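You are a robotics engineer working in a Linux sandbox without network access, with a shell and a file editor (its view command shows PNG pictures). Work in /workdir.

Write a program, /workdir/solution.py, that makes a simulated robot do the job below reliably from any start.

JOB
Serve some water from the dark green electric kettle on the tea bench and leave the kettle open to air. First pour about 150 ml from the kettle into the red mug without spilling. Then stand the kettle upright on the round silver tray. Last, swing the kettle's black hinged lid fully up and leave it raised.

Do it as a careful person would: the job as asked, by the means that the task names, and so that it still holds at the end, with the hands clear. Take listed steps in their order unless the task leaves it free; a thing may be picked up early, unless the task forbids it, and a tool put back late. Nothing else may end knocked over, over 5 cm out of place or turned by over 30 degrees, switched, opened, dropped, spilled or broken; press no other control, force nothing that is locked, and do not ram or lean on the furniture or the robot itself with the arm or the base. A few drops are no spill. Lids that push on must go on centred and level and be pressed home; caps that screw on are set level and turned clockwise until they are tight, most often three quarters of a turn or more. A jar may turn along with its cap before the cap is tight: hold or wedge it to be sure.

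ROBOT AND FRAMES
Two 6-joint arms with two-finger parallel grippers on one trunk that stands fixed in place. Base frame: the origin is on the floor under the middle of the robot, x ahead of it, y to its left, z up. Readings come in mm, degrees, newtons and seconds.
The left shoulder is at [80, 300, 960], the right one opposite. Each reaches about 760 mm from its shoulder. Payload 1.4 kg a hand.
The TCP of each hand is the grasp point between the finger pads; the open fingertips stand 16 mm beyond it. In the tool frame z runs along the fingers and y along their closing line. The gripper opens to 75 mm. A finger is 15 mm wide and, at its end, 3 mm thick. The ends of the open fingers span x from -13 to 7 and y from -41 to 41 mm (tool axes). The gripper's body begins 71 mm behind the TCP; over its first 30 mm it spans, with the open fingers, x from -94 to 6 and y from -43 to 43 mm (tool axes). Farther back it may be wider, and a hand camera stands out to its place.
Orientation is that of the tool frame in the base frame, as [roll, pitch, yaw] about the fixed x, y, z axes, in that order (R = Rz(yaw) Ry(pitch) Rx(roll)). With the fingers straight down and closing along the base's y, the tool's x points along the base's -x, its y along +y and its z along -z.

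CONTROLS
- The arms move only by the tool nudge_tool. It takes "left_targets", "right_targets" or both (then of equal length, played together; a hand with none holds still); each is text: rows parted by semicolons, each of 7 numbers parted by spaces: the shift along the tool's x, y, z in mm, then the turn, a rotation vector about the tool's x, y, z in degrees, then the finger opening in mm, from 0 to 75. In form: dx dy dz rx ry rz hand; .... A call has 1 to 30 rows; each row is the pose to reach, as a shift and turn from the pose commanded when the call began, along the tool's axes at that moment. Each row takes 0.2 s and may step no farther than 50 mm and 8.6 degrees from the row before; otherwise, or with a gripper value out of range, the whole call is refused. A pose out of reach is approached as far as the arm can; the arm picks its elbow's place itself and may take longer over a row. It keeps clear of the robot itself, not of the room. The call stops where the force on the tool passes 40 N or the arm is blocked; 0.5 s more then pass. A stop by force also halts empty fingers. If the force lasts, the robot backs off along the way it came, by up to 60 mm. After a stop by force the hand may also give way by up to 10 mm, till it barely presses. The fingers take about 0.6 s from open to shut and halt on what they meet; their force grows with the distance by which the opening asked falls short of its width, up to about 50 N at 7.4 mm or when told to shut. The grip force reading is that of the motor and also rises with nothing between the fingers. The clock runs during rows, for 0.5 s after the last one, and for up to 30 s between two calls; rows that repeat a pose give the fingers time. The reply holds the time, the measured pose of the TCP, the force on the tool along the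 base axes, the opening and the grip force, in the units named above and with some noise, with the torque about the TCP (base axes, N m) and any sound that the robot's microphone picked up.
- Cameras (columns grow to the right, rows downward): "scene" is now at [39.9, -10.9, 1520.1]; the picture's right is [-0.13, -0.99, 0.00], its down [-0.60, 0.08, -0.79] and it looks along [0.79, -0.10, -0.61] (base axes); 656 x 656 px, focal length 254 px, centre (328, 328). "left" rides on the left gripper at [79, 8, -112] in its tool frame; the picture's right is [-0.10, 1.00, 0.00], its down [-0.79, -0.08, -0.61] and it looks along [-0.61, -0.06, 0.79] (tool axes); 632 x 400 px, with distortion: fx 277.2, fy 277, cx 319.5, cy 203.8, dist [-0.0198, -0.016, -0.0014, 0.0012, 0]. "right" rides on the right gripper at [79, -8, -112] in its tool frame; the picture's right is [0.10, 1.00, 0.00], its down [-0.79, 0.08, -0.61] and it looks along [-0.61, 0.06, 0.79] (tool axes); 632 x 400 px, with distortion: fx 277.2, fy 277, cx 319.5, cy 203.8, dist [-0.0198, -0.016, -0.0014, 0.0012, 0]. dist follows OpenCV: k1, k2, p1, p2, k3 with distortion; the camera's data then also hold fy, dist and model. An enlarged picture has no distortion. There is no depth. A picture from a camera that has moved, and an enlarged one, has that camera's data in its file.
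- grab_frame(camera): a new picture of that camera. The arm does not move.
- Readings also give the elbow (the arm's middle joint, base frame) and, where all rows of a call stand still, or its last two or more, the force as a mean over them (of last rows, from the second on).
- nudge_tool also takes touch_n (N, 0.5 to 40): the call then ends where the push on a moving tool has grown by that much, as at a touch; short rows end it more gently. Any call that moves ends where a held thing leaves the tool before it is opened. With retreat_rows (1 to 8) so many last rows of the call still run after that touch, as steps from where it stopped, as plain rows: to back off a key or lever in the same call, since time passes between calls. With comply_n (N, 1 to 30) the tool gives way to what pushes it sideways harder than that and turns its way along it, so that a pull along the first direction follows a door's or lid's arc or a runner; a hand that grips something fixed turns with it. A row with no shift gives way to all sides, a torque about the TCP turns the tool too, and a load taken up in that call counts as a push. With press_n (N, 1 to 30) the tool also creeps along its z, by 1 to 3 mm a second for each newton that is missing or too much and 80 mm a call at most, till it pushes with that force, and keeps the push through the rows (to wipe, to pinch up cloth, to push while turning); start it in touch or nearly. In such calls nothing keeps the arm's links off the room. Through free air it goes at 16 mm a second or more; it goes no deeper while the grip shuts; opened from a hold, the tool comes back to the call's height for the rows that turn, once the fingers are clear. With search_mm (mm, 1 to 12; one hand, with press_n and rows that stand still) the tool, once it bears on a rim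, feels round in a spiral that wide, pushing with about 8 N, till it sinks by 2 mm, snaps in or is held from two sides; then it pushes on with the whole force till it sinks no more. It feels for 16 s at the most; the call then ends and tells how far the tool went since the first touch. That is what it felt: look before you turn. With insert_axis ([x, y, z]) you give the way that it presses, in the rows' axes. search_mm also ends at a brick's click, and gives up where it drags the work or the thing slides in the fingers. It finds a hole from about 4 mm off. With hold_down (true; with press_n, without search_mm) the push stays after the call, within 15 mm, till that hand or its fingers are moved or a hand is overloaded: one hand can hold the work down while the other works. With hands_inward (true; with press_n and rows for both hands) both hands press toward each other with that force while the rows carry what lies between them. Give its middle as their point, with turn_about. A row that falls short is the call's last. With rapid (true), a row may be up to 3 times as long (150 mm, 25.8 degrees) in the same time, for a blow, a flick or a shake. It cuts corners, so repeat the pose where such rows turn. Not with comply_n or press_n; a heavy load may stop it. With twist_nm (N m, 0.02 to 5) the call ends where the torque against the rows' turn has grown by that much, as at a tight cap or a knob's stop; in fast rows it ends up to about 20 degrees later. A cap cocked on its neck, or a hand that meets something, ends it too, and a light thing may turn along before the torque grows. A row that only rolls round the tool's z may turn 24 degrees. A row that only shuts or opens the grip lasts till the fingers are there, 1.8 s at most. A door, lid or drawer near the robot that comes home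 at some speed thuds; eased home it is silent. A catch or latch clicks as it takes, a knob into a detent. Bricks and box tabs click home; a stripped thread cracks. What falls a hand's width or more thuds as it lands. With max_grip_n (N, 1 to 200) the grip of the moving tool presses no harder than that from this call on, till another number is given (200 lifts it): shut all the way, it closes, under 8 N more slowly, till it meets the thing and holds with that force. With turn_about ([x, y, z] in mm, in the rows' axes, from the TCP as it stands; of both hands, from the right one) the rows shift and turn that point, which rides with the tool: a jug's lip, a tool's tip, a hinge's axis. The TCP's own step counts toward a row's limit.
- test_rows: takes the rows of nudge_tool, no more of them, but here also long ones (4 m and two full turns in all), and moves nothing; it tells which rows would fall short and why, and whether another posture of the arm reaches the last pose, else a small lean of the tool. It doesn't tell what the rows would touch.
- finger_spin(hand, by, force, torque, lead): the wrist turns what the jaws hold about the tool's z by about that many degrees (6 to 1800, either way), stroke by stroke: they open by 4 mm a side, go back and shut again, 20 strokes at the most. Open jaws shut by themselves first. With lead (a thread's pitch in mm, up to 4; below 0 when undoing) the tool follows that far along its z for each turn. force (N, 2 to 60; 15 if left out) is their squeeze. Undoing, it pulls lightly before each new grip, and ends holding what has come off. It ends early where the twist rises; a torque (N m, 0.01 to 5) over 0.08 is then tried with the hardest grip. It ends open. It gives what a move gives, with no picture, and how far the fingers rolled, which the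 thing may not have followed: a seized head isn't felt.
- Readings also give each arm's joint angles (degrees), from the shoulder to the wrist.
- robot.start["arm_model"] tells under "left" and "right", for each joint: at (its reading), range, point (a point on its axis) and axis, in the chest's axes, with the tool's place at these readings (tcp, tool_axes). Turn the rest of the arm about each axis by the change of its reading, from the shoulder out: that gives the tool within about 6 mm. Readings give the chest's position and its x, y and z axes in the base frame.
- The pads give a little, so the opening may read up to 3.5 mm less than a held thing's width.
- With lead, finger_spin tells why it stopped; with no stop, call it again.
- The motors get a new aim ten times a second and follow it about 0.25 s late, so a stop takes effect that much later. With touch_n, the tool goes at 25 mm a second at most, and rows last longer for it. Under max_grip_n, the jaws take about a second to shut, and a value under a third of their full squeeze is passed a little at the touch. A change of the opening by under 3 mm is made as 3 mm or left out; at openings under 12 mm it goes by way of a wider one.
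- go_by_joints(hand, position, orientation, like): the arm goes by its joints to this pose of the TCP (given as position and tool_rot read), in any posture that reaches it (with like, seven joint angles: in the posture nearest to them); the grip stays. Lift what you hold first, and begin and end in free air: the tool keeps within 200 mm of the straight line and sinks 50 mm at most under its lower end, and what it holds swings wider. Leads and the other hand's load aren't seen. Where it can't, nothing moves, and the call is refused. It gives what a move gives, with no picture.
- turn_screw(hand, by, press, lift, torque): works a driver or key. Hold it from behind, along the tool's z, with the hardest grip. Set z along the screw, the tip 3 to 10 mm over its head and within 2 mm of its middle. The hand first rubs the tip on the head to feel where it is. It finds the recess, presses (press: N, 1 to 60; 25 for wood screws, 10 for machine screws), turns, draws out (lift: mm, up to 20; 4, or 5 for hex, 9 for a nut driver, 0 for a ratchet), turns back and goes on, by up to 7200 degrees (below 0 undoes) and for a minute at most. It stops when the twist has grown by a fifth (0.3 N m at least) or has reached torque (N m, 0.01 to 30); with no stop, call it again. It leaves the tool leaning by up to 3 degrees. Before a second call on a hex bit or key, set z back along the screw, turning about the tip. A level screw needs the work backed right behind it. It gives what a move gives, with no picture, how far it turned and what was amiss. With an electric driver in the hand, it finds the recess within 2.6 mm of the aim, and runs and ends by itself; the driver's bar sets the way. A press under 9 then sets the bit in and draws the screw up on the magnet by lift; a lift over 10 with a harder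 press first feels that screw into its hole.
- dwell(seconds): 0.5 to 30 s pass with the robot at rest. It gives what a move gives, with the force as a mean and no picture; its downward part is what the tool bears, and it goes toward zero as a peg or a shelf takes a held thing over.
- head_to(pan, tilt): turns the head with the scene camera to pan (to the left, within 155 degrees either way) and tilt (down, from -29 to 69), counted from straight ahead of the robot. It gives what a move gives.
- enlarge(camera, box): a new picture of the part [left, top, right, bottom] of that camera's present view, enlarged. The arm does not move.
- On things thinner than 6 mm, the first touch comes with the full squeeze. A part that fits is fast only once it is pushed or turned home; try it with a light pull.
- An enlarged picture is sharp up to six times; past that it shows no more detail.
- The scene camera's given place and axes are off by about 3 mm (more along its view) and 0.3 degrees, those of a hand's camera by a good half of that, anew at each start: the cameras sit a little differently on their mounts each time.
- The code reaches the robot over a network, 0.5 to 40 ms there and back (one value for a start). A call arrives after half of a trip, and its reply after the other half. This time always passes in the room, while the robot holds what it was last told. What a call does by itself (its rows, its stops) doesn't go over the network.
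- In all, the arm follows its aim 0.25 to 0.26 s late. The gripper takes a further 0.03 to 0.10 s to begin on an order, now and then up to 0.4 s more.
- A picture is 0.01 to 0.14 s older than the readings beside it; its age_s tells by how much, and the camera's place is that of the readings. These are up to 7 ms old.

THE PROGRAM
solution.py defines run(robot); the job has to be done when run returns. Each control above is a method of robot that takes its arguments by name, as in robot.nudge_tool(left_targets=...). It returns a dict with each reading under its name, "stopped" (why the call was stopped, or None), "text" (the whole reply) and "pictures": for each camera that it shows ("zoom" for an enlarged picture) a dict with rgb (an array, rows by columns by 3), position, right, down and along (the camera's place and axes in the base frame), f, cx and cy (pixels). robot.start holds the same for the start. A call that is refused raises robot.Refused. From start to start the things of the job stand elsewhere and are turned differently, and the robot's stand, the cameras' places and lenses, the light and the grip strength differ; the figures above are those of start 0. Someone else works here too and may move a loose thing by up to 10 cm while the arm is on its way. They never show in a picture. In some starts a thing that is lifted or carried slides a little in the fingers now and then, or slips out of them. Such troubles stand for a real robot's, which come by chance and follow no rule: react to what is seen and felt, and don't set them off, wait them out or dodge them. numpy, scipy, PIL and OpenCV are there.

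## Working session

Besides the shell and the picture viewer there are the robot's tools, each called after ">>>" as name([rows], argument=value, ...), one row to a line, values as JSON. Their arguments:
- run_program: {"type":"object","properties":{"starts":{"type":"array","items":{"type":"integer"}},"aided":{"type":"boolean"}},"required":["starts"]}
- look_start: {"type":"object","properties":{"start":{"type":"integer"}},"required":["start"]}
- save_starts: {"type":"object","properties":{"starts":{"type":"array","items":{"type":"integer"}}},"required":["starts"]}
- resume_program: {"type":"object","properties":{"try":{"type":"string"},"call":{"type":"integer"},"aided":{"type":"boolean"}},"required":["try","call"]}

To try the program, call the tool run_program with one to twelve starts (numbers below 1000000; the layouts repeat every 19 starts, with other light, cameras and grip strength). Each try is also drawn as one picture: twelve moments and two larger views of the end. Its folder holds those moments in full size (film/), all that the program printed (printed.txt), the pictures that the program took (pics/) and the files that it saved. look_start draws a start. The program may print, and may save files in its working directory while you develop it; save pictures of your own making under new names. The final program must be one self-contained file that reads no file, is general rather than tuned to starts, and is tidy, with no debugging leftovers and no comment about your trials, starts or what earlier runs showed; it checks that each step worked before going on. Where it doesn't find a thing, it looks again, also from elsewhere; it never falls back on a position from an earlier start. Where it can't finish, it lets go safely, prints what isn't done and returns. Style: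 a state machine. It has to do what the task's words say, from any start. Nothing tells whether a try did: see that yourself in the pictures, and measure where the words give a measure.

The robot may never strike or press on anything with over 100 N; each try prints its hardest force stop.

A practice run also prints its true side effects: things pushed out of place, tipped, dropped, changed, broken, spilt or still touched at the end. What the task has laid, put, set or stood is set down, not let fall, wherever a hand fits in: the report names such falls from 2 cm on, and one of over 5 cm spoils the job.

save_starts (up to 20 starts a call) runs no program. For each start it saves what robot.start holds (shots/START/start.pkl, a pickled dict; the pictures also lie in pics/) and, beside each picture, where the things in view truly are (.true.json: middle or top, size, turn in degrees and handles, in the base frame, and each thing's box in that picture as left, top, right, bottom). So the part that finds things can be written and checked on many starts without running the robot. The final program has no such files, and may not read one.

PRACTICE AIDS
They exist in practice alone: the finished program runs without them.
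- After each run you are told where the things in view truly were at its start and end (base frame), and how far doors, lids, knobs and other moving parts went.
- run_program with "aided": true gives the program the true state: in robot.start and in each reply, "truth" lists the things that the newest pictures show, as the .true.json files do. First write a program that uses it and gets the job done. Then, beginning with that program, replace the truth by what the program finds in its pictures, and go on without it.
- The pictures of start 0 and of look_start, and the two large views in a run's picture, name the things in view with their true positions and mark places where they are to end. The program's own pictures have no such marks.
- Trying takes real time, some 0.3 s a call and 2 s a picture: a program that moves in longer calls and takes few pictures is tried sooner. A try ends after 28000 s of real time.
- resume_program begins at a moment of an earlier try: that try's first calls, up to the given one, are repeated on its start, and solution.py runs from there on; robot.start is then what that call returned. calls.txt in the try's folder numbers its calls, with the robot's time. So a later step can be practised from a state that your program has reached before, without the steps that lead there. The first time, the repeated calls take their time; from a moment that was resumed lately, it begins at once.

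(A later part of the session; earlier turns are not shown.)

```bash
cd /workdir && cat src/g_job.py
```

```text
# ---------------------------------------------------------------- the job

SERVING, ML_PER_DEGREE = 150.0, 21.0
OPENING = 52.0


class Job:
    """A state machine. Each state does one step, checks it, and returns the next state."""

    def __init__(self, robot):
        self.robot = robot
        self.left, self.right = self.arms = Arm(robot, "left"), Arm(robot, "right")
        self.head, self.layout = Head(robot, self.arms), Layout()
        self.engaged = {}           # the arms whose fingers are at the kettle, and how deep
        self.held = None            # the kettle's pose in the right tool's frame, while it is carried
        self.tipping = None         # the kettle's tilt, while its spout is over the mug
        self.wrist = CARRY_WRIST
        self.water = 0.0            # ml seen in the mug
        self.poured = self.lid_touched = self.unlatched = False
        self.troubles = self.rounds = self.turns = self.regrips = self.swings = 0

    def run(self):
        state = self.prepare
        while state:
            try:
                state = state()
            except (Trouble, self.robot.Refused) as trouble:
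                print("Trouble in %s: %s" % (state.__name__, trouble))
                self.troubles += 1
                state = self.recover if self.troubles < 9 else self.give_up if self.troubles < 12 else None
        left_over = "\n".join("Not done: " + step for step in self.steps_left())
        print(left_over or "Done: about %.0f ml poured." % self.water)

    def served(self):
        return self.poured and self.layout.on_tray()

    def steps_left(self):
        layout = self.layout
        stands = self.held is None and layout.kettle is not None
        steps = {"pouring the water into the mug": self.water > SERVING - 20,
                 "standing the kettle on the tray": stands and layout.on_tray(),
                 "raising the lid": layout.lid > LID_OPEN - 8}
        return [step for step, done in steps.items() if not done]

    # ------------------------------------------------------------ states

    def prepare(self):
        """Takes the hands out of the head camera's way."""
        for arm in self.arms:
            arm.follow(list(np.linspace(arm.goal, arm.rest, 30)[1:]), Arm.FREE)
        return self.survey

    def survey(self):
        """Finds the things anew, with the hands clear, and chooses the next step by what it sees."""
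        layout = self.layout
        kettle = mug = tray = None
        for pan, tilt in ((0, 45), (22, 40), (-22, 40), (0, 58)):
            self.robot.head_to(pan=pan, tilt=tilt)
            self.head.wide()
            kettle = self.find_kettle() if kettle is None else kettle
            mug = self.find_mug() if mug is None else mug
            tray = self.find_tray() if tray is None else tray
            if kettle is not None and mug is not None and tray is not None:
                break
        else:
            raise Trouble("the kettle, the mug and the tray are not all to be seen")
        layout.kettle, layout.mug, layout.tray = kettle, mug, tray
        layout.edge = layout.edge or front_edge(self.head.whole, [kettle[:3, 3], mug, tray])
        self.rounds += 1
        if self.rounds > 16 or self.troubles > 6:
            return None
        self.unlatched = self.unlatched or layout.lid > 10
        if not self.served():
            return self.take if layout.taking(self.right.links, kettle) > -min(self.turns, 4) else self.turn
        if layout.lid > LID_OPEN - (4 if self.swings < 3 else 8):
            return None
        if layout.opening(self.arms, kettle, self.unlatched) < 0:
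            return self.turn
        return self.swing if self.unlatched else self.unlatch

    def turn(self):
        """Slides the kettle round where it stands, so that the hands can do the next step."""
        plan = self.layout.turn_for_opening if self.served() else self.layout.turn_for_taking
        arm, grip, path = plan(self.arms)
        self.grasp(arm, grip)
        self.slide(arm, grip, path)
        arm.settle(8, 1)
        self.turns += 1
        self.let_go(arm)
        self.park(arm)
        return self.survey

    def take(self):
        """Grips the kettle for carrying, slides it to where it is easy to bear, and lifts it."""
        right, layout = self.right, self.layout
        self.grasp(right, CARRY_GRIP, SINK)
        spot = layout.lifting_spots(right.links)[0]
        self.slide(right, CARRY_GRIP, layout.slide_to(carried(right.links, np.zeros(3), spot)))
        self.held = inv(CARRY_GRIP)
        if self.poured:
            return self.place
        self.haul(self.before_mug(), 1)
        return self.put_back if self.askew(self.held) else self.carry

    def put_back(self):
        """Stands the kettle where it last stood, to take it anew."""
        right, layout = self.right, self.layout
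        self.regrips += 1
        self.haul(layout.putting_back(right.links, self.held) @ inv(self.held), -1)
        self.set_down(layout.putting_back(right.links, self.held))
        self.park(right)
        return self.survey

    def carry(self):
        """Brings the kettle, tilted but not yet pouring, above the place from which it pours."""
        right = self.right
        self.mug_moved()
        right.trace(self.layout.route(right.links, right.target, self.before_mug(), self.held), Arm.LOADED, self.load())
        right.settle(5)
        return self.aim

    def aim(self):
        """Sets the left camera where it sees into the mug, and lines it up by the mug."""
        left, right, layout = self.left, self.right, self.layout
        tools = [right.target] + [self.tipped(layout.mug, tilt) for tilt in (FIRST_TILT, 75, 100)]
        joints = [right.joints_for(T) for T in tools]
        others, aims = (np.vstack([right.links.balls(q, right.width) for q in way])
                        for way in (joints, [right.lead(q, self.load()) for q in joints]))
        kettles = [T @ self.held for T in tools[1:]]
        viewpoint = layout.viewpoint(left, kettles, np.vstack([others, self.kettle_balls()]), aims)
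        left.travel(viewpoint, layout.clearance(right.balls(), self.kettle_balls()), 0.0)
        left.settle()
        if self.mug_moved():
            self.park(left)
            return self.carry
        mug, mouth = shift(*layout.mug), shift(z=MUG_HEIGHT)
        view = left.look(right.balls())
        reds = sorted(patches(view, RED, BENCH + 45, 1500, 14000), key=lambda place: np.linalg.norm(place - layout.mug))
        view = left.look(right.balls(), (reds + [layout.mug])[0], 130)
        seen = self.mug_in(view, [shift(*place[:2], BENCH) for place in reds[:1]] + around(mug, 30))
        left.correct(seen @ mouth, mug @ mouth, 10.0)
        left.follow([viewpoint], Arm.GENTLE)
        return self.pour

    def pour(self):
        """Tilts in steps that cannot overfill the mug, keeping the spout over it, till the mug holds the serving."""
        left, right, layout = self.left, self.right, self.layout
        mug, in_hand, place = shift(*layout.mug), self.held, layout.mug
        self.tipping = FIRST_TILT
        right.line(self.tipped(place, self.tipping), Arm.LOADED)
        right.settle(3)
        for _ in range(120):
            mouth = apply(mug, MUG_HEIGHT * UP)
            view = left.look(right.balls(), (mouth + apply(right.pose @ in_hand, [-20, 0, 160])) / 2, 160)
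            mug = self.mug_in(view, around(mug, 25))
            kettle = self.kettle_over(view, mug, right.pose @ in_hand)
            in_hand = inv(right.pose) @ kettle
            view.balls = np.vstack([view.balls, placed(kettle, KETTLE_BALLS[2:4])])
            least, most = water_in(view, mug)
            self.water = max(self.water, least)
            self.poured = self.water > SERVING - 6 or self.tipping >= LAST_TILT
            if self.poured or self.askew(in_hand):
                break
            wanted = apply(right.target @ self.held, SPOUT) - place - MUG_HEIGHT * UP
            miss = wanted - (apply(kettle, SPOUT) - apply(mug, MUG_HEIGHT * UP))
            place = place + 0.8 * miss
            step = max(min(8, 60 - self.tipping), np.clip(0.75 * (SERVING - most) / ML_PER_DEGREE, 0.3, 2))
            self.tip(place, self.tipping + step * (np.linalg.norm(miss) < 9))
            if self.tipping > 60:
                right.read(self.robot.dwell(seconds=2.5))
        self.tip(place, FIRST_TILT)
        self.tipping = None
        if self.askew(in_hand):
            self.held = in_hand
        self.park(left)
        return self.place if self.poured else self.put_back

    def place(self):
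        """Stands the kettle on the tray."""
        right, layout = self.right, self.layout
        self.tray_moved()
        self.haul(layout.landing(self.arms, self.held) @ inv(self.held), -1)
        if self.tray_moved():
            return self.place
        self.set_down(layout.landing(self.arms, self.held))
        self.park(right)
        return self.survey

    def unlatch(self):
        """Tugs at the knob, harder each time, while the right hand holds the kettle down, till the lid comes free."""
        left, right, K = self.left, self.right, self.layout.kettle
        _, hold, knob = self.layout.unlatching(self.arms, K)
        self.reach(left, knob, lookout=LOOKOUT)
        self.grasp(right, hold, HOLD_SINK)
        self.shut(left)
        left.centre, right.centre = apply(inv(knob), KNOB), np.array([0, 0, -12 - HOLD_SINK])
        self.lid_touched, pull = True, 0.0
        for most in range(12, 33, 4):
            pulls = np.r_[np.linspace(pull, most, 11)[1:], [most] * 6, np.linspace(most, 2.2, 11)[1:]]
            loads = dict(zip(self.arms, zip(*(tug(K, pull) for pull in pulls))))
            nudge(self.robot, {arm: [arm.aim(arm.goal, load) for load in loads[arm]] for arm in self.arms})
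            pull = pulls[-1]
            self.unlatched = left.pose[2, 3] > left.target[2, 3] + 12 or self.lid_in_hand(0.0) >= LID_AJAR
            if self.unlatched:
                break
        left.line(shift(z=8 * self.unlatched) @ left.target, Arm.CREEP)
        self.release()
        if not self.unlatched:
            raise Trouble("the lid does not come free")
        return self.survey

    def swing(self):
        """Leads the unlatched lid by its knob round the hinge, up to its stop."""
        left, layout = self.left, self.layout
        if layout.lid <= 10:
            layout.lid = LID_AJAR
        knob = layout.lifting(left.links, layout.kettle, np.linspace(layout.lid, LID_OPEN + 6, 3))[1]
        self.reach(left, lid_pose(layout.lid) @ knob, lookout=LOOKOUT)
        self.shut(left)
        K = left.target @ inv(lid_pose(layout.lid) @ knob)
        self.swings += 1

        def lead_to(angle):
            left.trace([K @ lid_pose(a) @ knob for a in np.linspace(layout.lid, angle, 12)], Arm.GENTLE)
            layout.lid = min(angle, LID_OPEN)

        if layout.lid < 15:
            lead_to(15.0)
            if self.lid_in_hand(15.0) <= 5:
                layout.lid, self.unlatched = 0.0, False
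                raise Trouble("the lid does not rise")
        for angle in (45.0, 70.0, LID_OPEN + 0.5 * self.swings):
            if angle > layout.lid:
                lead_to(angle)
                K = shift(*0.8 * (left.pose - left.target)[:3, 3]) @ K      # give way to the hinge
        self.let_go(left, 46.0)
        self.park(left)
        return self.survey

    def recover(self):
        """Goes on with the kettle if it is still in the hand; else clears the hands and looks again."""
        self.poured = self.poured or self.water > SERVING - 20
        if self.held is None or self.right.width < 12:
            self.held = self.tipping = None
            self.release()
            return self.survey
        if self.tipping is not None:
            self.tip_back()
        self.park(self.left)
        return self.place if self.poured else self.put_back

    def give_up(self):
        """Stands the kettle where it last stood, and lets go."""
        if self.held is not None and self.right.width >= 12:
            self.set_down(self.layout.putting_back(self.right.links, self.held))
        self.held = None
        self.release()

    # ------------------------------------------------------------ looking

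    def find_kettle(self):
        for place in patches(self.head.whole, GREEN, BENCH + 85, 3000, 60000)[:3]:
            view = self.head.close(place + 40 * UP, 240)
            kettle = kettle_near(view, place, (0.0, LID_OPEN) if self.lid_touched else (0.0,))
            if kettle is None:
                continue
            if self.lid_touched:
                self.layout.lid = lid_angle(view, kettle)
            if self.layout.kettle is None:
                self.head.rise += BENCH - kettle[2, 3]
                self.head.whole.frame[2, 3] += BENCH - kettle[2, 3]
                kettle[2, 3] = BENCH
            return standing(kettle[:3, 3], bearing(kettle[:, 0]))

    def find_mug(self):
        for place in patches(self.head.whole, RED, BENCH + 45, 1500, 14000)[:4]:
            view = self.head.close(place, 130, self.kettle_balls())
            mug = best_fit(view, mug_model, around(shift(*place[:2], BENCH), 15), spread([20, 20, 6], [0.3, 0.3, 0.01]))
            if mug is not None:
                return np.r_[mug[:2, 3], BENCH]

    def find_tray(self):
        for place in round_places(self.head.whole):
            view = self.head.close(place, 170, self.kettle_balls())
            tray = best_fit(view, tray_model, [shift(*place[:2], BENCH)], spread([12, 12, 1], [0.3, 0.3, 0.01]))
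            if tray is not None:
                return np.r_[tray[:2, 3], BENCH]

    def mug_moved(self):
        self.head.wide()
        before, now = self.layout.mug, self.find_mug()
        if now is not None and np.linalg.norm(now - before) > 12:
            self.layout.mug = now
        return self.layout.mug is not before

    def tray_moved(self):
        self.head.wide()
        before, now = self.layout.tray, self.find_tray()
        if now is not None and np.linalg.norm(now - before) > 8:
            self.layout.tray = now
        return self.layout.tray is not before

    def mug_in(self, view, guesses):
        mug = best_fit(view, mug_model, guesses, spread(20, [2, 2, 0.01], MUG_HEIGHT * UP))
        if mug is None:
            raise Trouble("the left camera does not see the mug")
        return mug

    def kettle_over(self, view, mug, expected):
        """The pouring kettle's pose. The view tells in what direction the spout lies, and the right arm how high."""
        score, share, steady = fit(view, kettle_model, expected, spread(2, 0.6, SPOUT))
        jumps = [fit(view, kettle_model, T, spread(10, 3, SPOUT)) for T in around(expected, 25)]
        kettle = best_of([(1.4 * score, share, steady)] + jumps)
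        if kettle is None:
            kettle = self.swung_kettle(view)
        if kettle is None:
            raise Trouble("the kettle is not seen over the mug")
        spout = apply(kettle, SPOUT)
        excess = spout[2] - mug[2, 3] - apply(self.right.pose @ self.held, SPOUT)[2] + BENCH
        sight = spout - view.frame[:3, 3]
        return shift(*sight * (np.clip(excess, -5, 5) - excess) / sight[2]) @ kettle

    def lid_in_hand(self, expected):
        """The angle of the slightly open lid, seen from the hand at its knob."""
        view = self.left.look(self.right.balls())
        kettle = best_fit(view, partial(kettle_model, lid=expected), around(self.layout.kettle, 8), spread(8, 2, KNOB))
        if kettle is None:
            raise Trouble("the left camera does not see the kettle")
        return lid_angle(view, kettle, 30)

    def kettle_balls(self):
        if self.held is not None:
            return placed(self.right.pose @ self.held, KETTLE_BALLS)
        return NOTHING if self.layout.kettle is None else self.layout.kettle_balls()

    def swung_kettle(self, view):
        """The pose of a carried kettle that has swung round in the fingers, or None."""
        guesses = [self.right.pose @ swung(roll, yaw) for roll, yaw in itertools.product(range(-48, 25, 12), repeat=2)]
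        return best_fit(view, partial(kettle_model, lid=self.layout.lid), guesses, spread(10, 6, BAR), 0.72)

    def askew(self, held):
        """Whether the kettle hangs too crooked to pour from."""
        return gap(held, inv(CARRY_GRIP))[1] > 18 + 3 * self.regrips

    def check_load(self):
        """Sees that the kettle hangs in the hand, and how."""
        if self.right.width < 12:
            raise Trouble("the kettle is not in the hand")
        believed, model = self.right.pose @ self.held, partial(kettle_model, lid=self.layout.lid)
        view = self.head.close(apply(believed, 110 * UP), 210)
        kettle = best_fit(view, model, around(believed, 15), spread(10, 4, BAR), 0.72)
        if kettle is None:
            kettle = self.swung_kettle(view)
        if kettle is not None:
            self.held = inv(self.right.pose) @ kettle
        self.right.centre = apply(self.held, MASS_CENTRE)

    # ------------------------------------------------------------ handling

    def other(self, arm):
        return self.right if arm is self.left else self.left

    def load(self):
        return np.r_[(WEIGHT - self.water / 100) * UP, 0, 0, 0]

    def spout(self):
        """Where the spout is, in the frame of a kettle held just as planned."""
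        return apply(CARRY_GRIP @ self.held, SPOUT)

    def tipped(self, mug, tilt):
        return pouring(self.right.links, self.spout(), mug, tilt, self.wrist) @ CARRY_GRIP

    def before_mug(self):
        self.wrist = self.layout.pouring_wrist(self.right.links, self.spout())
        return self.tipped(self.layout.mug, FIRST_TILT)

    def tip(self, mug, tilt):
        tilts = np.linspace(self.tipping, tilt, int(abs(tilt - self.tipping) / 2) + 2)[1:]
        pace = Arm.CREEP if tilt >= self.tipping else Arm.LOADED
        self.right.trace([self.tipped(mug, t) for t in tilts], pace, self.load())
        self.tipping = tilt

    def tip_back(self):
        self.tip(self.layout.mug, FIRST_TILT)
        self.tipping = None

    def line_up(self, arm, grip, scatter):
        """Sets the arm's idea of its pose right by how its camera sees the kettle, and tells by how much."""
        K, model = self.layout.kettle, partial(kettle_model, lid=self.layout.lid)
        arm.settle()
        view = arm.look(self.other(arm).balls())
        seen = best_fit(view, model, around(K, scatter), spread(scatter, 1 + scatter / 8, BAR))
        miss = math.inf if seen is None else gap(K @ grip, seen @ grip)[0]
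        if miss > 25 + 1.4 * scatter:
            raise Trouble("the kettle is not where it was")
        arm.correct(seen @ grip, K @ grip)
        return miss

    def reach(self, arm, grip, sink=0.0, lookout=None):
        """Brings the open fingers to the grip on the kettle, lining the hand up by its camera on the way."""
        layout, T = self.layout, self.layout.kettle @ grip
        far, near = backed(T, FAR, sink), backed(T, NEAR, sink)
        clearance = layout.clearance(layout.kettle_balls(), self.other(arm).balls())
        arm.travel(arm.joints_for(far if lookout is None else T @ lookout), clearance, OPENING)
        self.line_up(arm, grip, 15)
        arm.trace(between(arm.target, far) + between(far, near), Arm.GENTLE)
        for _ in range(3):
            if self.line_up(arm, grip, 5) < 9:
                break
            arm.line(near, Arm.GENTLE)
        self.engaged[arm] = sink
        arm.line(backed(T, 0, sink), Arm.GENTLE)
        arm.settle()

    def shut(self, arm):
        arm.fingers(0.0)
        if not 14 < arm.width < 32:
            raise Trouble("the %s hand holds %.0f mm" % (arm.side, arm.width))
        arm.relax()

    def grasp(self, arm, grip, sink=0.0):
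        """Takes the kettle by its handle."""
        self.reach(arm, grip, sink)
        if sink:
            arm.fingers(31.0)
            arm.line(self.layout.kettle @ grip, Arm.GENTLE)
            arm.settle(3, 1)
        self.shut(arm)

    def slide(self, arm, grip, path):
        """Slides the kettle over the bench, bearing a part of its weight."""
        arm.centre = apply(inv(grip), MASS_CENTRE)
        share = min(0.75, EASY_SAG / max(sag(arm.links, arm.joints_for(K @ grip), inv(grip)) for K in path))
        arm.trace([K @ grip for K in path], Arm.GENTLE, share * self.load())
        K = arm.pose @ inv(grip)
        self.layout.kettle = standing(np.r_[K[:2, 3], path[-1][2, 3]], bearing(K[:, 0]))

    def haul(self, goal, order):
        """Carries the kettle to the first (order 1) or last (-1) easy place toward the goal, and looks at it there."""
        right, load = self.right, self.load()
        way = [right.joints_for(T) for T in self.layout.route(right.links, right.target, goal, self.held)]
        rest = min(range(len(way))[::order], key=lambda i: max(EASY_SAG, sag(right.links, way[i], self.held, load[2])))
        right.follow(way[:rest + 1], Arm.LOADED, load)
        right.settle(5)
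        self.check_load()

    def set_down(self, K):
        """Lowers the kettle to the pose K, lets it turn upright in an eased grip, and lets go."""
        right, T = self.right, K @ inv(self.held)
        above = self.layout.route(right.links, right.target, T, self.held)
        right.trace(above + between(above[-1], T), Arm.GENTLE, NO_LOAD)
        (self.layout.kettle, T), self.held = settling(K, self.held), None
        right.fingers(right.width + 2)
        right.line(T, Arm.CREEP)
        self.let_go(right)

    def let_go(self, arm, opening=36.0):
        arm.relax()
        arm.fingers(max(arm.grip, opening))
        T, sink = arm.target, self.engaged.pop(arm)
        arm.trace([backed(T, distance, sink) for distance in np.linspace(0, FAR, 10)], Arm.GENTLE)

    def park(self, arm):
        arm.travel(arm.rest, self.layout.clearance(self.kettle_balls(), self.other(arm).balls()), arm.grip)

    def release(self):
        """Takes both hands off the kettle and out of the way."""
        for arm in self.arms:
            if arm in self.engaged:
                self.let_go(arm)
        if self.layout.kettle is not None:
            for arm in self.arms:
                self.park(arm)


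def run(robot):
    Job(robot).run()
```

```bash
cd /workdir && cat src/a_math.py src/e_arm.py
```

```text
"""Pours 150 ml from the green kettle into the red mug, stands the kettle on the tray, and raises its lid.

The head camera finds the things by fitting their outlines, and each hand is lined up by its own camera before it
grips. The right hand carries and pours while the left camera watches the spout and the water in the mug. Then the
right hand holds the kettle down while the left one frees the lid, and the left one swings the lid up.
"""
import itertools
import math
from functools import partial

import cv2
import numpy as np
from scipy.optimize import least_squares
from scipy.spatial.distance import cdist
from scipy.spatial.transform import Rotation

# ---------------------------------------------------------------- geometry (mm, degrees, newtons)

UP = np.array([0.0, 0.0, 1.0])
NOTHING = np.zeros((0, 4))


def rot(axis, degrees):
    x, y, z = np.asarray(axis, float) / np.linalg.norm(axis)
    cross = np.array([[0, -z, y], [z, 0, -x], [-y, x, 0]])
    angle = math.radians(degrees)
    return np.eye(3) + math.sin(angle) * cross + (1 - math.cos(angle)) * cross @ cross


def rotvec(R):
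    return np.degrees(Rotation.from_matrix(R).as_rotvec())


def pose(R, p):
    T = np.eye(4)
    T[:3, :3], T[:3, 3] = R, p
    return T


def shift(x=0.0, y=0.0, z=0.0):
    return pose(np.eye(3), [x, y, z])


def inv(T):
    return pose(T[:3, :3].T, -T[:3, :3].T @ T[:3, 3])


def apply(T, points):
    return np.asarray(points, float) @ T[:3, :3].T + T[:3, 3]


def heading(degrees):
    return np.array([math.cos(math.radians(degrees)), math.sin(math.radians(degrees)), 0.0])


def bearing(v):
    return math.degrees(math.atan2(v[1], v[0]))


def wrap(degrees):
    return (degrees + 180.0) % 360.0 - 180.0


def standing(p, yaw):
    return pose(rot(UP, yaw), p)


def lean(T):
    return math.degrees(math.acos(min(1.0, max(-1.0, T[2, 2]))))


def blend(A, B, s):
    turn = Rotation.from_matrix(A[:3, :3].T @ B[:3, :3]).as_rotvec()
    return pose(A[:3, :3] @ Rotation.from_rotvec(turn * s).as_matrix(), A[:3, 3] * (1 - s) + B[:3, 3] * s)


def gap(A, B):
    cosine = (np.trace(A[:3, :3].T @ B[:3, :3]) - 1) / 2
    return np.linalg.norm(A[:3, 3] - B[:3, 3]), math.degrees(math.acos(min(1.0, max(-1.0, cosine))))


def between(A, B, step=15.0, turn=4.0):
    """Poses from just after A up to B."""
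    far, angle = gap(A, B)
    n = max(1, math.ceil(far / step), math.ceil(angle / turn))
    return [blend(A, B, (i + 1) / n) for i in range(n)]


def placed(T, balls):
    """Balls, as rows of centre and radius, moved by T."""
    return np.column_stack([apply(T, balls[:, :3]), balls[:, 3]])


def room(A, B):
    """The least gap between two sets of balls."""
    return (cdist(A[:, :3], B[:, :3]) - A[:, 3:] - B[:, 3]).min()


def sight_gaps(eye, points, balls):
    """The gap that each point's line of sight leaves to the nearest ball."""
    sight, centres = points - eye, balls[:, :3] - eye
    s = np.clip(sight @ centres.T / (sight ** 2).sum(1, keepdims=True), 0, 1)
    return (np.linalg.norm(s[..., None] * sight[:, None] - centres, axis=2) - balls[:, 3]).min(1, initial=np.inf)


def hand_axes(yaw, pitch):
    """Tool axes with the fingers along the heading yaw, pitched down, and closing horizontally."""
    return rot(UP, yaw) @ rot([0, 1, 0], pitch + 90)


class Linkage:
    """One arm's kinematics. Joints: bearing, shoulder, elbow, wrist pitch, wrist yaw, roll."""

    ROOT, UPPER, FORE, BEND, LINK, HAND, OFFSET = 20.0, 264.0, 252.3, 13.76, 74.0, 166.3, 44.0
    LOW = np.array([-148.0, -88, 2, -88, -88, -118])
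    HIGH = np.array([148.0, 118, 175, 88, 88, 118])
    STIFFNESS = np.array([80.0, 80, 80, 10, 10, 10])      # N m per radian
    FINGER = np.array([[0.0, 1, 10, 9], [-4, 4, -5, 13], [-9, 8, -23, 18], [-14, 12, -43, 24], [-55, 0, -52, 32]])
    PALM = np.array([[-15.0, 40, -74, 26], [-15, -40, -74, 26], [-18, 0, -82, 38], [-62, 0, -85, 48],
                     [-44, 0, -130, 42], [-44, 0, -172, 42], [-85, 0, -166, 42]])
    CAMERA = np.array([[42.0, 0, -110, 22], [74, 0, -118, 24], [97, 0, -127, 19]])

    def __init__(self, side):
        self.sign = 1.0 if side == "left" else -1.0
        self.base = np.array([60.0, 300.0 * self.sign, 960.0])

    def from_reading(self, a):
        return np.array([-self.sign * a[0], a[1], a[3], a[4], self.sign * (a[5] - 90), -self.sign * a[6]])

    def chain(self, q):
        """A point on each joint's axis, each axis, and the tool's pose."""
        out, left = heading(q[0]), heading(q[0] + 90)

        def along(a):
            return out * math.sin(math.radians(a)) + UP * math.cos(math.radians(a))

        shoulder = self.base + self.ROOT * out
        elbow = shoulder + self.UPPER * along(q[1])
        fore = elbow + self.FORE * along(q[1] + q[2] - self.BEND)
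        link, under = along(q[1] + q[2] + q[3]), along(q[1] + q[2] + q[3] + 90)
        wrist = fore + self.LINK * link
        c, s = math.cos(math.radians(q[4])), math.sin(math.radians(q[4]))
        z, side = c * link + s * left, c * left - s * link
        c, s = math.cos(math.radians(q[5])), math.sin(math.radians(q[5]))
        x, y = c * under + s * side, c * side - s * under
        tool = pose(np.column_stack([x, y, z]), wrist + self.HAND * z + self.OFFSET * x)
        origins = np.array([self.base, shoulder, elbow, fore, wrist, wrist])
        return origins, np.array([UP, left, left, left, -under, z]), tool

    def tool(self, q):
        return self.chain(q)[2]

    def wrist(self, T):
        """The way from the arm's root to its wrist, for a tool pose."""
        return apply(T, [-self.OFFSET, 0, -self.HAND]) - self.base

    def solve(self, T):
        """The joints for a tool pose, or None where it is too far."""
        x, z, w = T[:3, 0], T[:3, 2], self.wrist(T)
        out, left = heading(bearing(w)), heading(bearing(w) + 90)
        sine = max(-1.0, min(1.0, z @ left))
        a = math.atan2(z @ out, z[2])
        if a < -math.pi / 2:
            a += 2 * math.pi
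        link, under = out * math.sin(a) + UP * math.cos(a), out * math.cos(a) - UP * math.sin(a)
        side = math.sqrt(1 - sine * sine) * left - sine * link
        r, h = w @ out - self.ROOT - self.LINK * math.sin(a), w[2] - self.LINK * math.cos(a)
        c = (r * r + h * h - self.UPPER ** 2 - self.FORE ** 2) / (2 * self.UPPER * self.FORE)
        if abs(c) > 1:
            return None
        e = math.acos(c)
        shoulder = math.degrees(math.atan2(r, h) - math.atan2(self.FORE * math.sin(e), self.UPPER + self.FORE * c))
        elbow = math.degrees(e) + self.BEND
        return np.array([bearing(w), shoulder, elbow, math.degrees(a) - shoulder - elbow,
                         math.degrees(math.asin(sine)), math.degrees(math.atan2(x @ side, x @ under))])

    def margin(self, q):
        """Degrees left to the nearest joint limit or to the stretched elbow."""
        if q is None:
            return -99.0
        return float(min((q - self.LOW).min(), (self.HIGH - q).min(), q[2] - self.BEND - 12))

    def offset(self, q, force, point, couple=(0, 0, 0)):
        """How far beyond q the soft joints must aim for the tool to exert a force at its point, and a couple."""
        origins, axes, tool = self.chain(q)
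        torque = ((np.cross(apply(tool, point) - origins, force) / 1000 + couple) * axes).sum(1)
        return np.degrees(torque / self.STIFFNESS)

    def balls(self, q, opening):
        """The arm as balls; the camera's come last."""
        origins, _, tool = self.chain(q)
        finger = self.FINGER + [0, opening / 2, 0, 0]
        s = np.linspace(0, 1, 6)[:, None]
        shoulder, elbow, fore = origins[1:4]
        links = np.vstack([shoulder + s[3:] * (elbow - shoulder), elbow + s[1:] * (fore - elbow)])
        return np.vstack([np.column_stack([links, np.full(len(links), 42.0)]),
                          placed(tool, np.vstack([finger, finger * [1, -1, 1, 1], self.PALM, self.CAMERA]))])

    def arc(self, A, B):
        """Poses from A to B that swing about the arm's root and so keep the wrist's attitude."""
        a, b = (standing(self.base, bearing(self.wrist(T))) for T in (A, B))
        shares = np.linspace(0, 1, len(between(A, B)) + 1)[1:]
        return [blend(a, b, s) @ blend(inv(a) @ A, inv(b) @ B, s) for s in shares]

# ---------------------------------------------------------------- arms and cameras

NO_LOAD = np.zeros(6)


class Trouble(Exception):
    """A step did not go as planned."""


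def enlarged(robot, camera, whole, point=None, radius=0.0):
    """A new undistorted picture of all that the view shows, or of a ball in it."""
    box = np.r_[0, 0, whole.size]
    if point is not None:
        middle, half = whole.project(point), radius * whole.f / max(50.0, apply(inv(whole.frame), point)[2])
        box = np.clip(np.r_[middle - half, middle + half], 0, np.tile(whole.size, 2))
        if min(box[2:] - box[:2]) < 16:
            raise Trouble("the %s camera does not face the work" % camera)
    return robot.enlarge(camera=camera, box=[int(v) for v in box])["pictures"]["zoom"]


def nudge(robot, plans, **options):
    """Plays each arm's rows of commanded poses."""
    reply = robot.nudge_tool(**{arm.side + "_targets": arm.targets(rows) for arm, rows in plans.items()}, **options)
    stop = reply["stopped"] or next((str(reply[key]) for key in reply if "out of reach" in key), None)
    for arm, rows in plans.items():
        arm.read(reply)
        arm.command = rows[-1]
        if stop:
            arm.command, arm.goal, arm.trim, arm.load = arm.reading, arm.joints, np.zeros(6), NO_LOAD
    if stop:
        raise Trouble(stop)


class Arm:
    """One soft arm. It aims past its goal by what its load, its friction and its misread joints take away."""

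    FREE, GENTLE, LOADED, CREEP = (42.0, 7.5), (14.0, 4.0), (18.0, 3.0), (5.0, 1.5)     # mm and degrees a row

    def __init__(self, robot, side):
        self.robot, self.side, self.links = robot, side, Linkage(side)
        self.bias, self.trim = np.zeros(6), np.zeros(6)
        self.load, self.centre = NO_LOAD, np.zeros(3)           # force and couple exerted, and the point of the force
        self.grip = 75.0
        self.read(robot.start)
        self.command, self.goal = self.reading, self.joints
        self.lens = View(robot.start["pictures"][side], NOTHING)
        self.mount = inv(self.reading) @ self.lens.frame
        self.rest = np.array([50 * self.links.sign, -55, 135, 20, 0, 0])

    def read(self, reply):
        key = self.side + "_"
        axes = Rotation.from_euler("xyz", reply[key + "tool_rot"], degrees=True).as_matrix()
        self.reading = pose(axes, reply[key + "position"])
        self.angles = self.links.from_reading(reply[key + "joint angles"])
        self.width = reply[key + "grip_width"]

    @property
    def joints(self):
        return self.angles - self.bias

    @property
    def pose(self):
        return self.links.tool(self.joints)

    @property
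    def target(self):
        return self.links.tool(self.goal)

    def balls(self):
        return self.links.balls(self.joints, self.width)

    def look(self, others, point=None, radius=0.0):
        self.lens.frame = self.pose @ self.mount
        view = View(enlarged(self.robot, self.side, self.lens, point, radius),
                    np.vstack([self.balls()[:-len(Linkage.CAMERA)], others]))
        view.frame = self.pose @ inv(self.reading) @ view.frame
        return view

    def correct(self, seen, true, turn=1.0):
        """Notes that what its camera saw at one pose truly has another; the seen turn is unsure by so many degrees."""
        joints, thing = self.joints, inv(self.pose) @ seen

        def misfit(change):
            D = inv(true) @ self.links.tool(joints + change) @ thing
            return np.r_[D[:3, 3] / 0.3, rotvec(D[:3, :3]) / turn, change / [1.5, 1.5, 1.5, 3, 3, 3]]

        change = least_squares(misfit, np.zeros(6)).x
        self.bias, self.goal = self.bias - change, self.goal + change

    def joints_for(self, T):
        q = self.links.solve(T)
        if self.links.margin(q) < 0:
            raise Trouble("a pose is out of the %s arm's reach" % self.side)
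        return q

    def lead(self, q, load):
        """The joints to ask for so that the arm gets to q under the load."""
        offset = self.links.offset(q, load[:3], self.centre, load[3:])
        return np.clip(q + self.bias + self.trim + offset, Linkage.LOW, Linkage.HIGH)

    def aim(self, q, load):
        return self.links.tool(self.lead(q, load))

    def targets(self, rows):
        steps = [inv(self.command) @ T for T in rows]
        return "; ".join(" ".join("%.3f" % v for v in (*D[:3, 3], *rotvec(D[:3, :3]), self.grip)) for D in steps)

    def follow(self, path, pace, load=None):
        """Runs through the joint path at the pace. A load is taken up before the path, or given up after it."""
        load = self.load if load is None else load
        ramp = np.linspace(self.load, load, 5)[1:] if (load != self.load).any() else []
        if load[2] > self.load[2]:
            stages = [(self.goal, part) for part in ramp] + [(q, load) for q in path]
        else:
            stages = [(q, self.load) for q in path] + [(path[-1], part) for part in ramp]
        commands = [self.command] + [self.aim(*stage) for stage in stages]
        steps = [max(far / pace[0], angle / pace[1], 1e-6) for far, angle in map(gap, commands[:-1], commands[1:])]
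        marks = np.concatenate([[0.0], np.cumsum(steps)])
        calls = math.ceil(marks[-1] * max(np.divide(pace, self.FREE)) / 27)     # rather go faster than halt on the way
        for call in range(calls):
            length = marks[-1] / calls
            n = min(30, math.ceil(length) + (3 if length > 1.5 else 0))
            speed = np.minimum(np.minimum(np.arange(1, n + 1), np.arange(n, 0, -1)), 4.0)
            rows = []
            for at in length * (call + np.cumsum(speed) / speed.sum()):
                i = min(max(int(np.searchsorted(marks, at)), 1), len(steps))
                rows.append(blend(commands[i - 1], commands[i], min(1.0, (at - marks[i - 1]) / steps[i - 1])))
            nudge(self.robot, {self: rows})
        self.goal, self.load = path[-1], load

    def trace(self, poses, pace, load=None):
        self.follow([self.joints_for(T) for T in poses], pace, load)

    def line(self, T, pace, load=None):
        self.trace(between(self.target, T, 10.0, 2.0), pace, load)

    def settle(self, within=2.0, tries=3):
        """Trims the aim till the joints agree with the goal."""
        for _ in range(tries):
            far, angle = gap(self.pose, self.target)
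            if far < within and angle < within / 2:
                return
            self.trim += 0.7 * np.clip(self.goal - self.joints, -4, 4)
            self.follow([self.goal], self.GENTLE)

    def relax(self):
        """Stops pushing: the place where the tool has got to becomes the goal."""
        self.trim = np.zeros(6)
        self.follow([self.joints], self.GENTLE, NO_LOAD)

    def fingers(self, opening):
        self.grip = opening
        nudge(self.robot, {self: [self.command] * 4})

    def travel(self, goal, clearance, opening):
        """Goes to the joints by a way that keeps clear; clearance tells the gap that a set of balls leaves."""
        start = self.goal

        def gap_at(q):
            return clearance(self.links.balls(q, max(opening, self.width)))

        def leg(a, b):
            return list(np.linspace(a, b, int(np.abs(b - a).max() / 2.5) + 2)[1:])

        ends = [(q, gap_at(q) - 3) for q in (start, goal)]

        def needed(q):
            return min(35, *(there + 0.5 * np.abs(q - end).max() for end, there in ends))

        def free(a, b):
            return all(gap_at(q) > needed(q) for q in leg(a, b))

        def stops():
            if free(start, goal):
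                return []
            random = np.random.default_rng(2)
            vias = start + random.uniform(size=(400, 1)) * (goal - start)
            vias += random.normal(0, 25, (400, 6)) * random.uniform(0.2, 1.4, (400, 1))
            first, last = [], []
            for via in sorted(vias, key=lambda q: np.linalg.norm(q - start) + np.linalg.norm(q - goal)):
                if self.links.margin(via) < 8 or gap_at(via) < 35:
                    continue
                out, home = free(start, via), free(via, goal)
                if out and home:
                    return [via]
                for pair in [[via, q] for q in last if out] + [[q, via] for q in first if home]:
                    if free(*pair):
                        return pair
                first, last = first + [via] * out, last + [via] * home
            raise Trouble("the %s arm finds no free way" % self.side)

        corners = [start, *stops(), goal]
        self.grip, self.trim = opening, np.zeros(6)
        for a, b in zip(corners, corners[1:]):
            self.follow(leg(a, b), self.FREE)


class Head:
    """The scene camera, with its height set right by things that stand on the bench."""

    def __init__(self, robot, arms):
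        self.robot, self.arms, self.rise, self.whole = robot, arms, 0.0, None

    def view(self, picture, others=NOTHING):
        view = View(picture, np.vstack([arm.balls() for arm in self.arms] + [others]))
        view.frame[2, 3] += self.rise
        return view

    def wide(self):
        self.whole = self.view(self.robot.grab_frame(camera="scene")["pictures"]["scene"])
        return self.whole

    def close(self, point, radius, others=NOTHING):
        return self.view(enlarged(self.robot, "scene", self.whole, point, radius), others)
```

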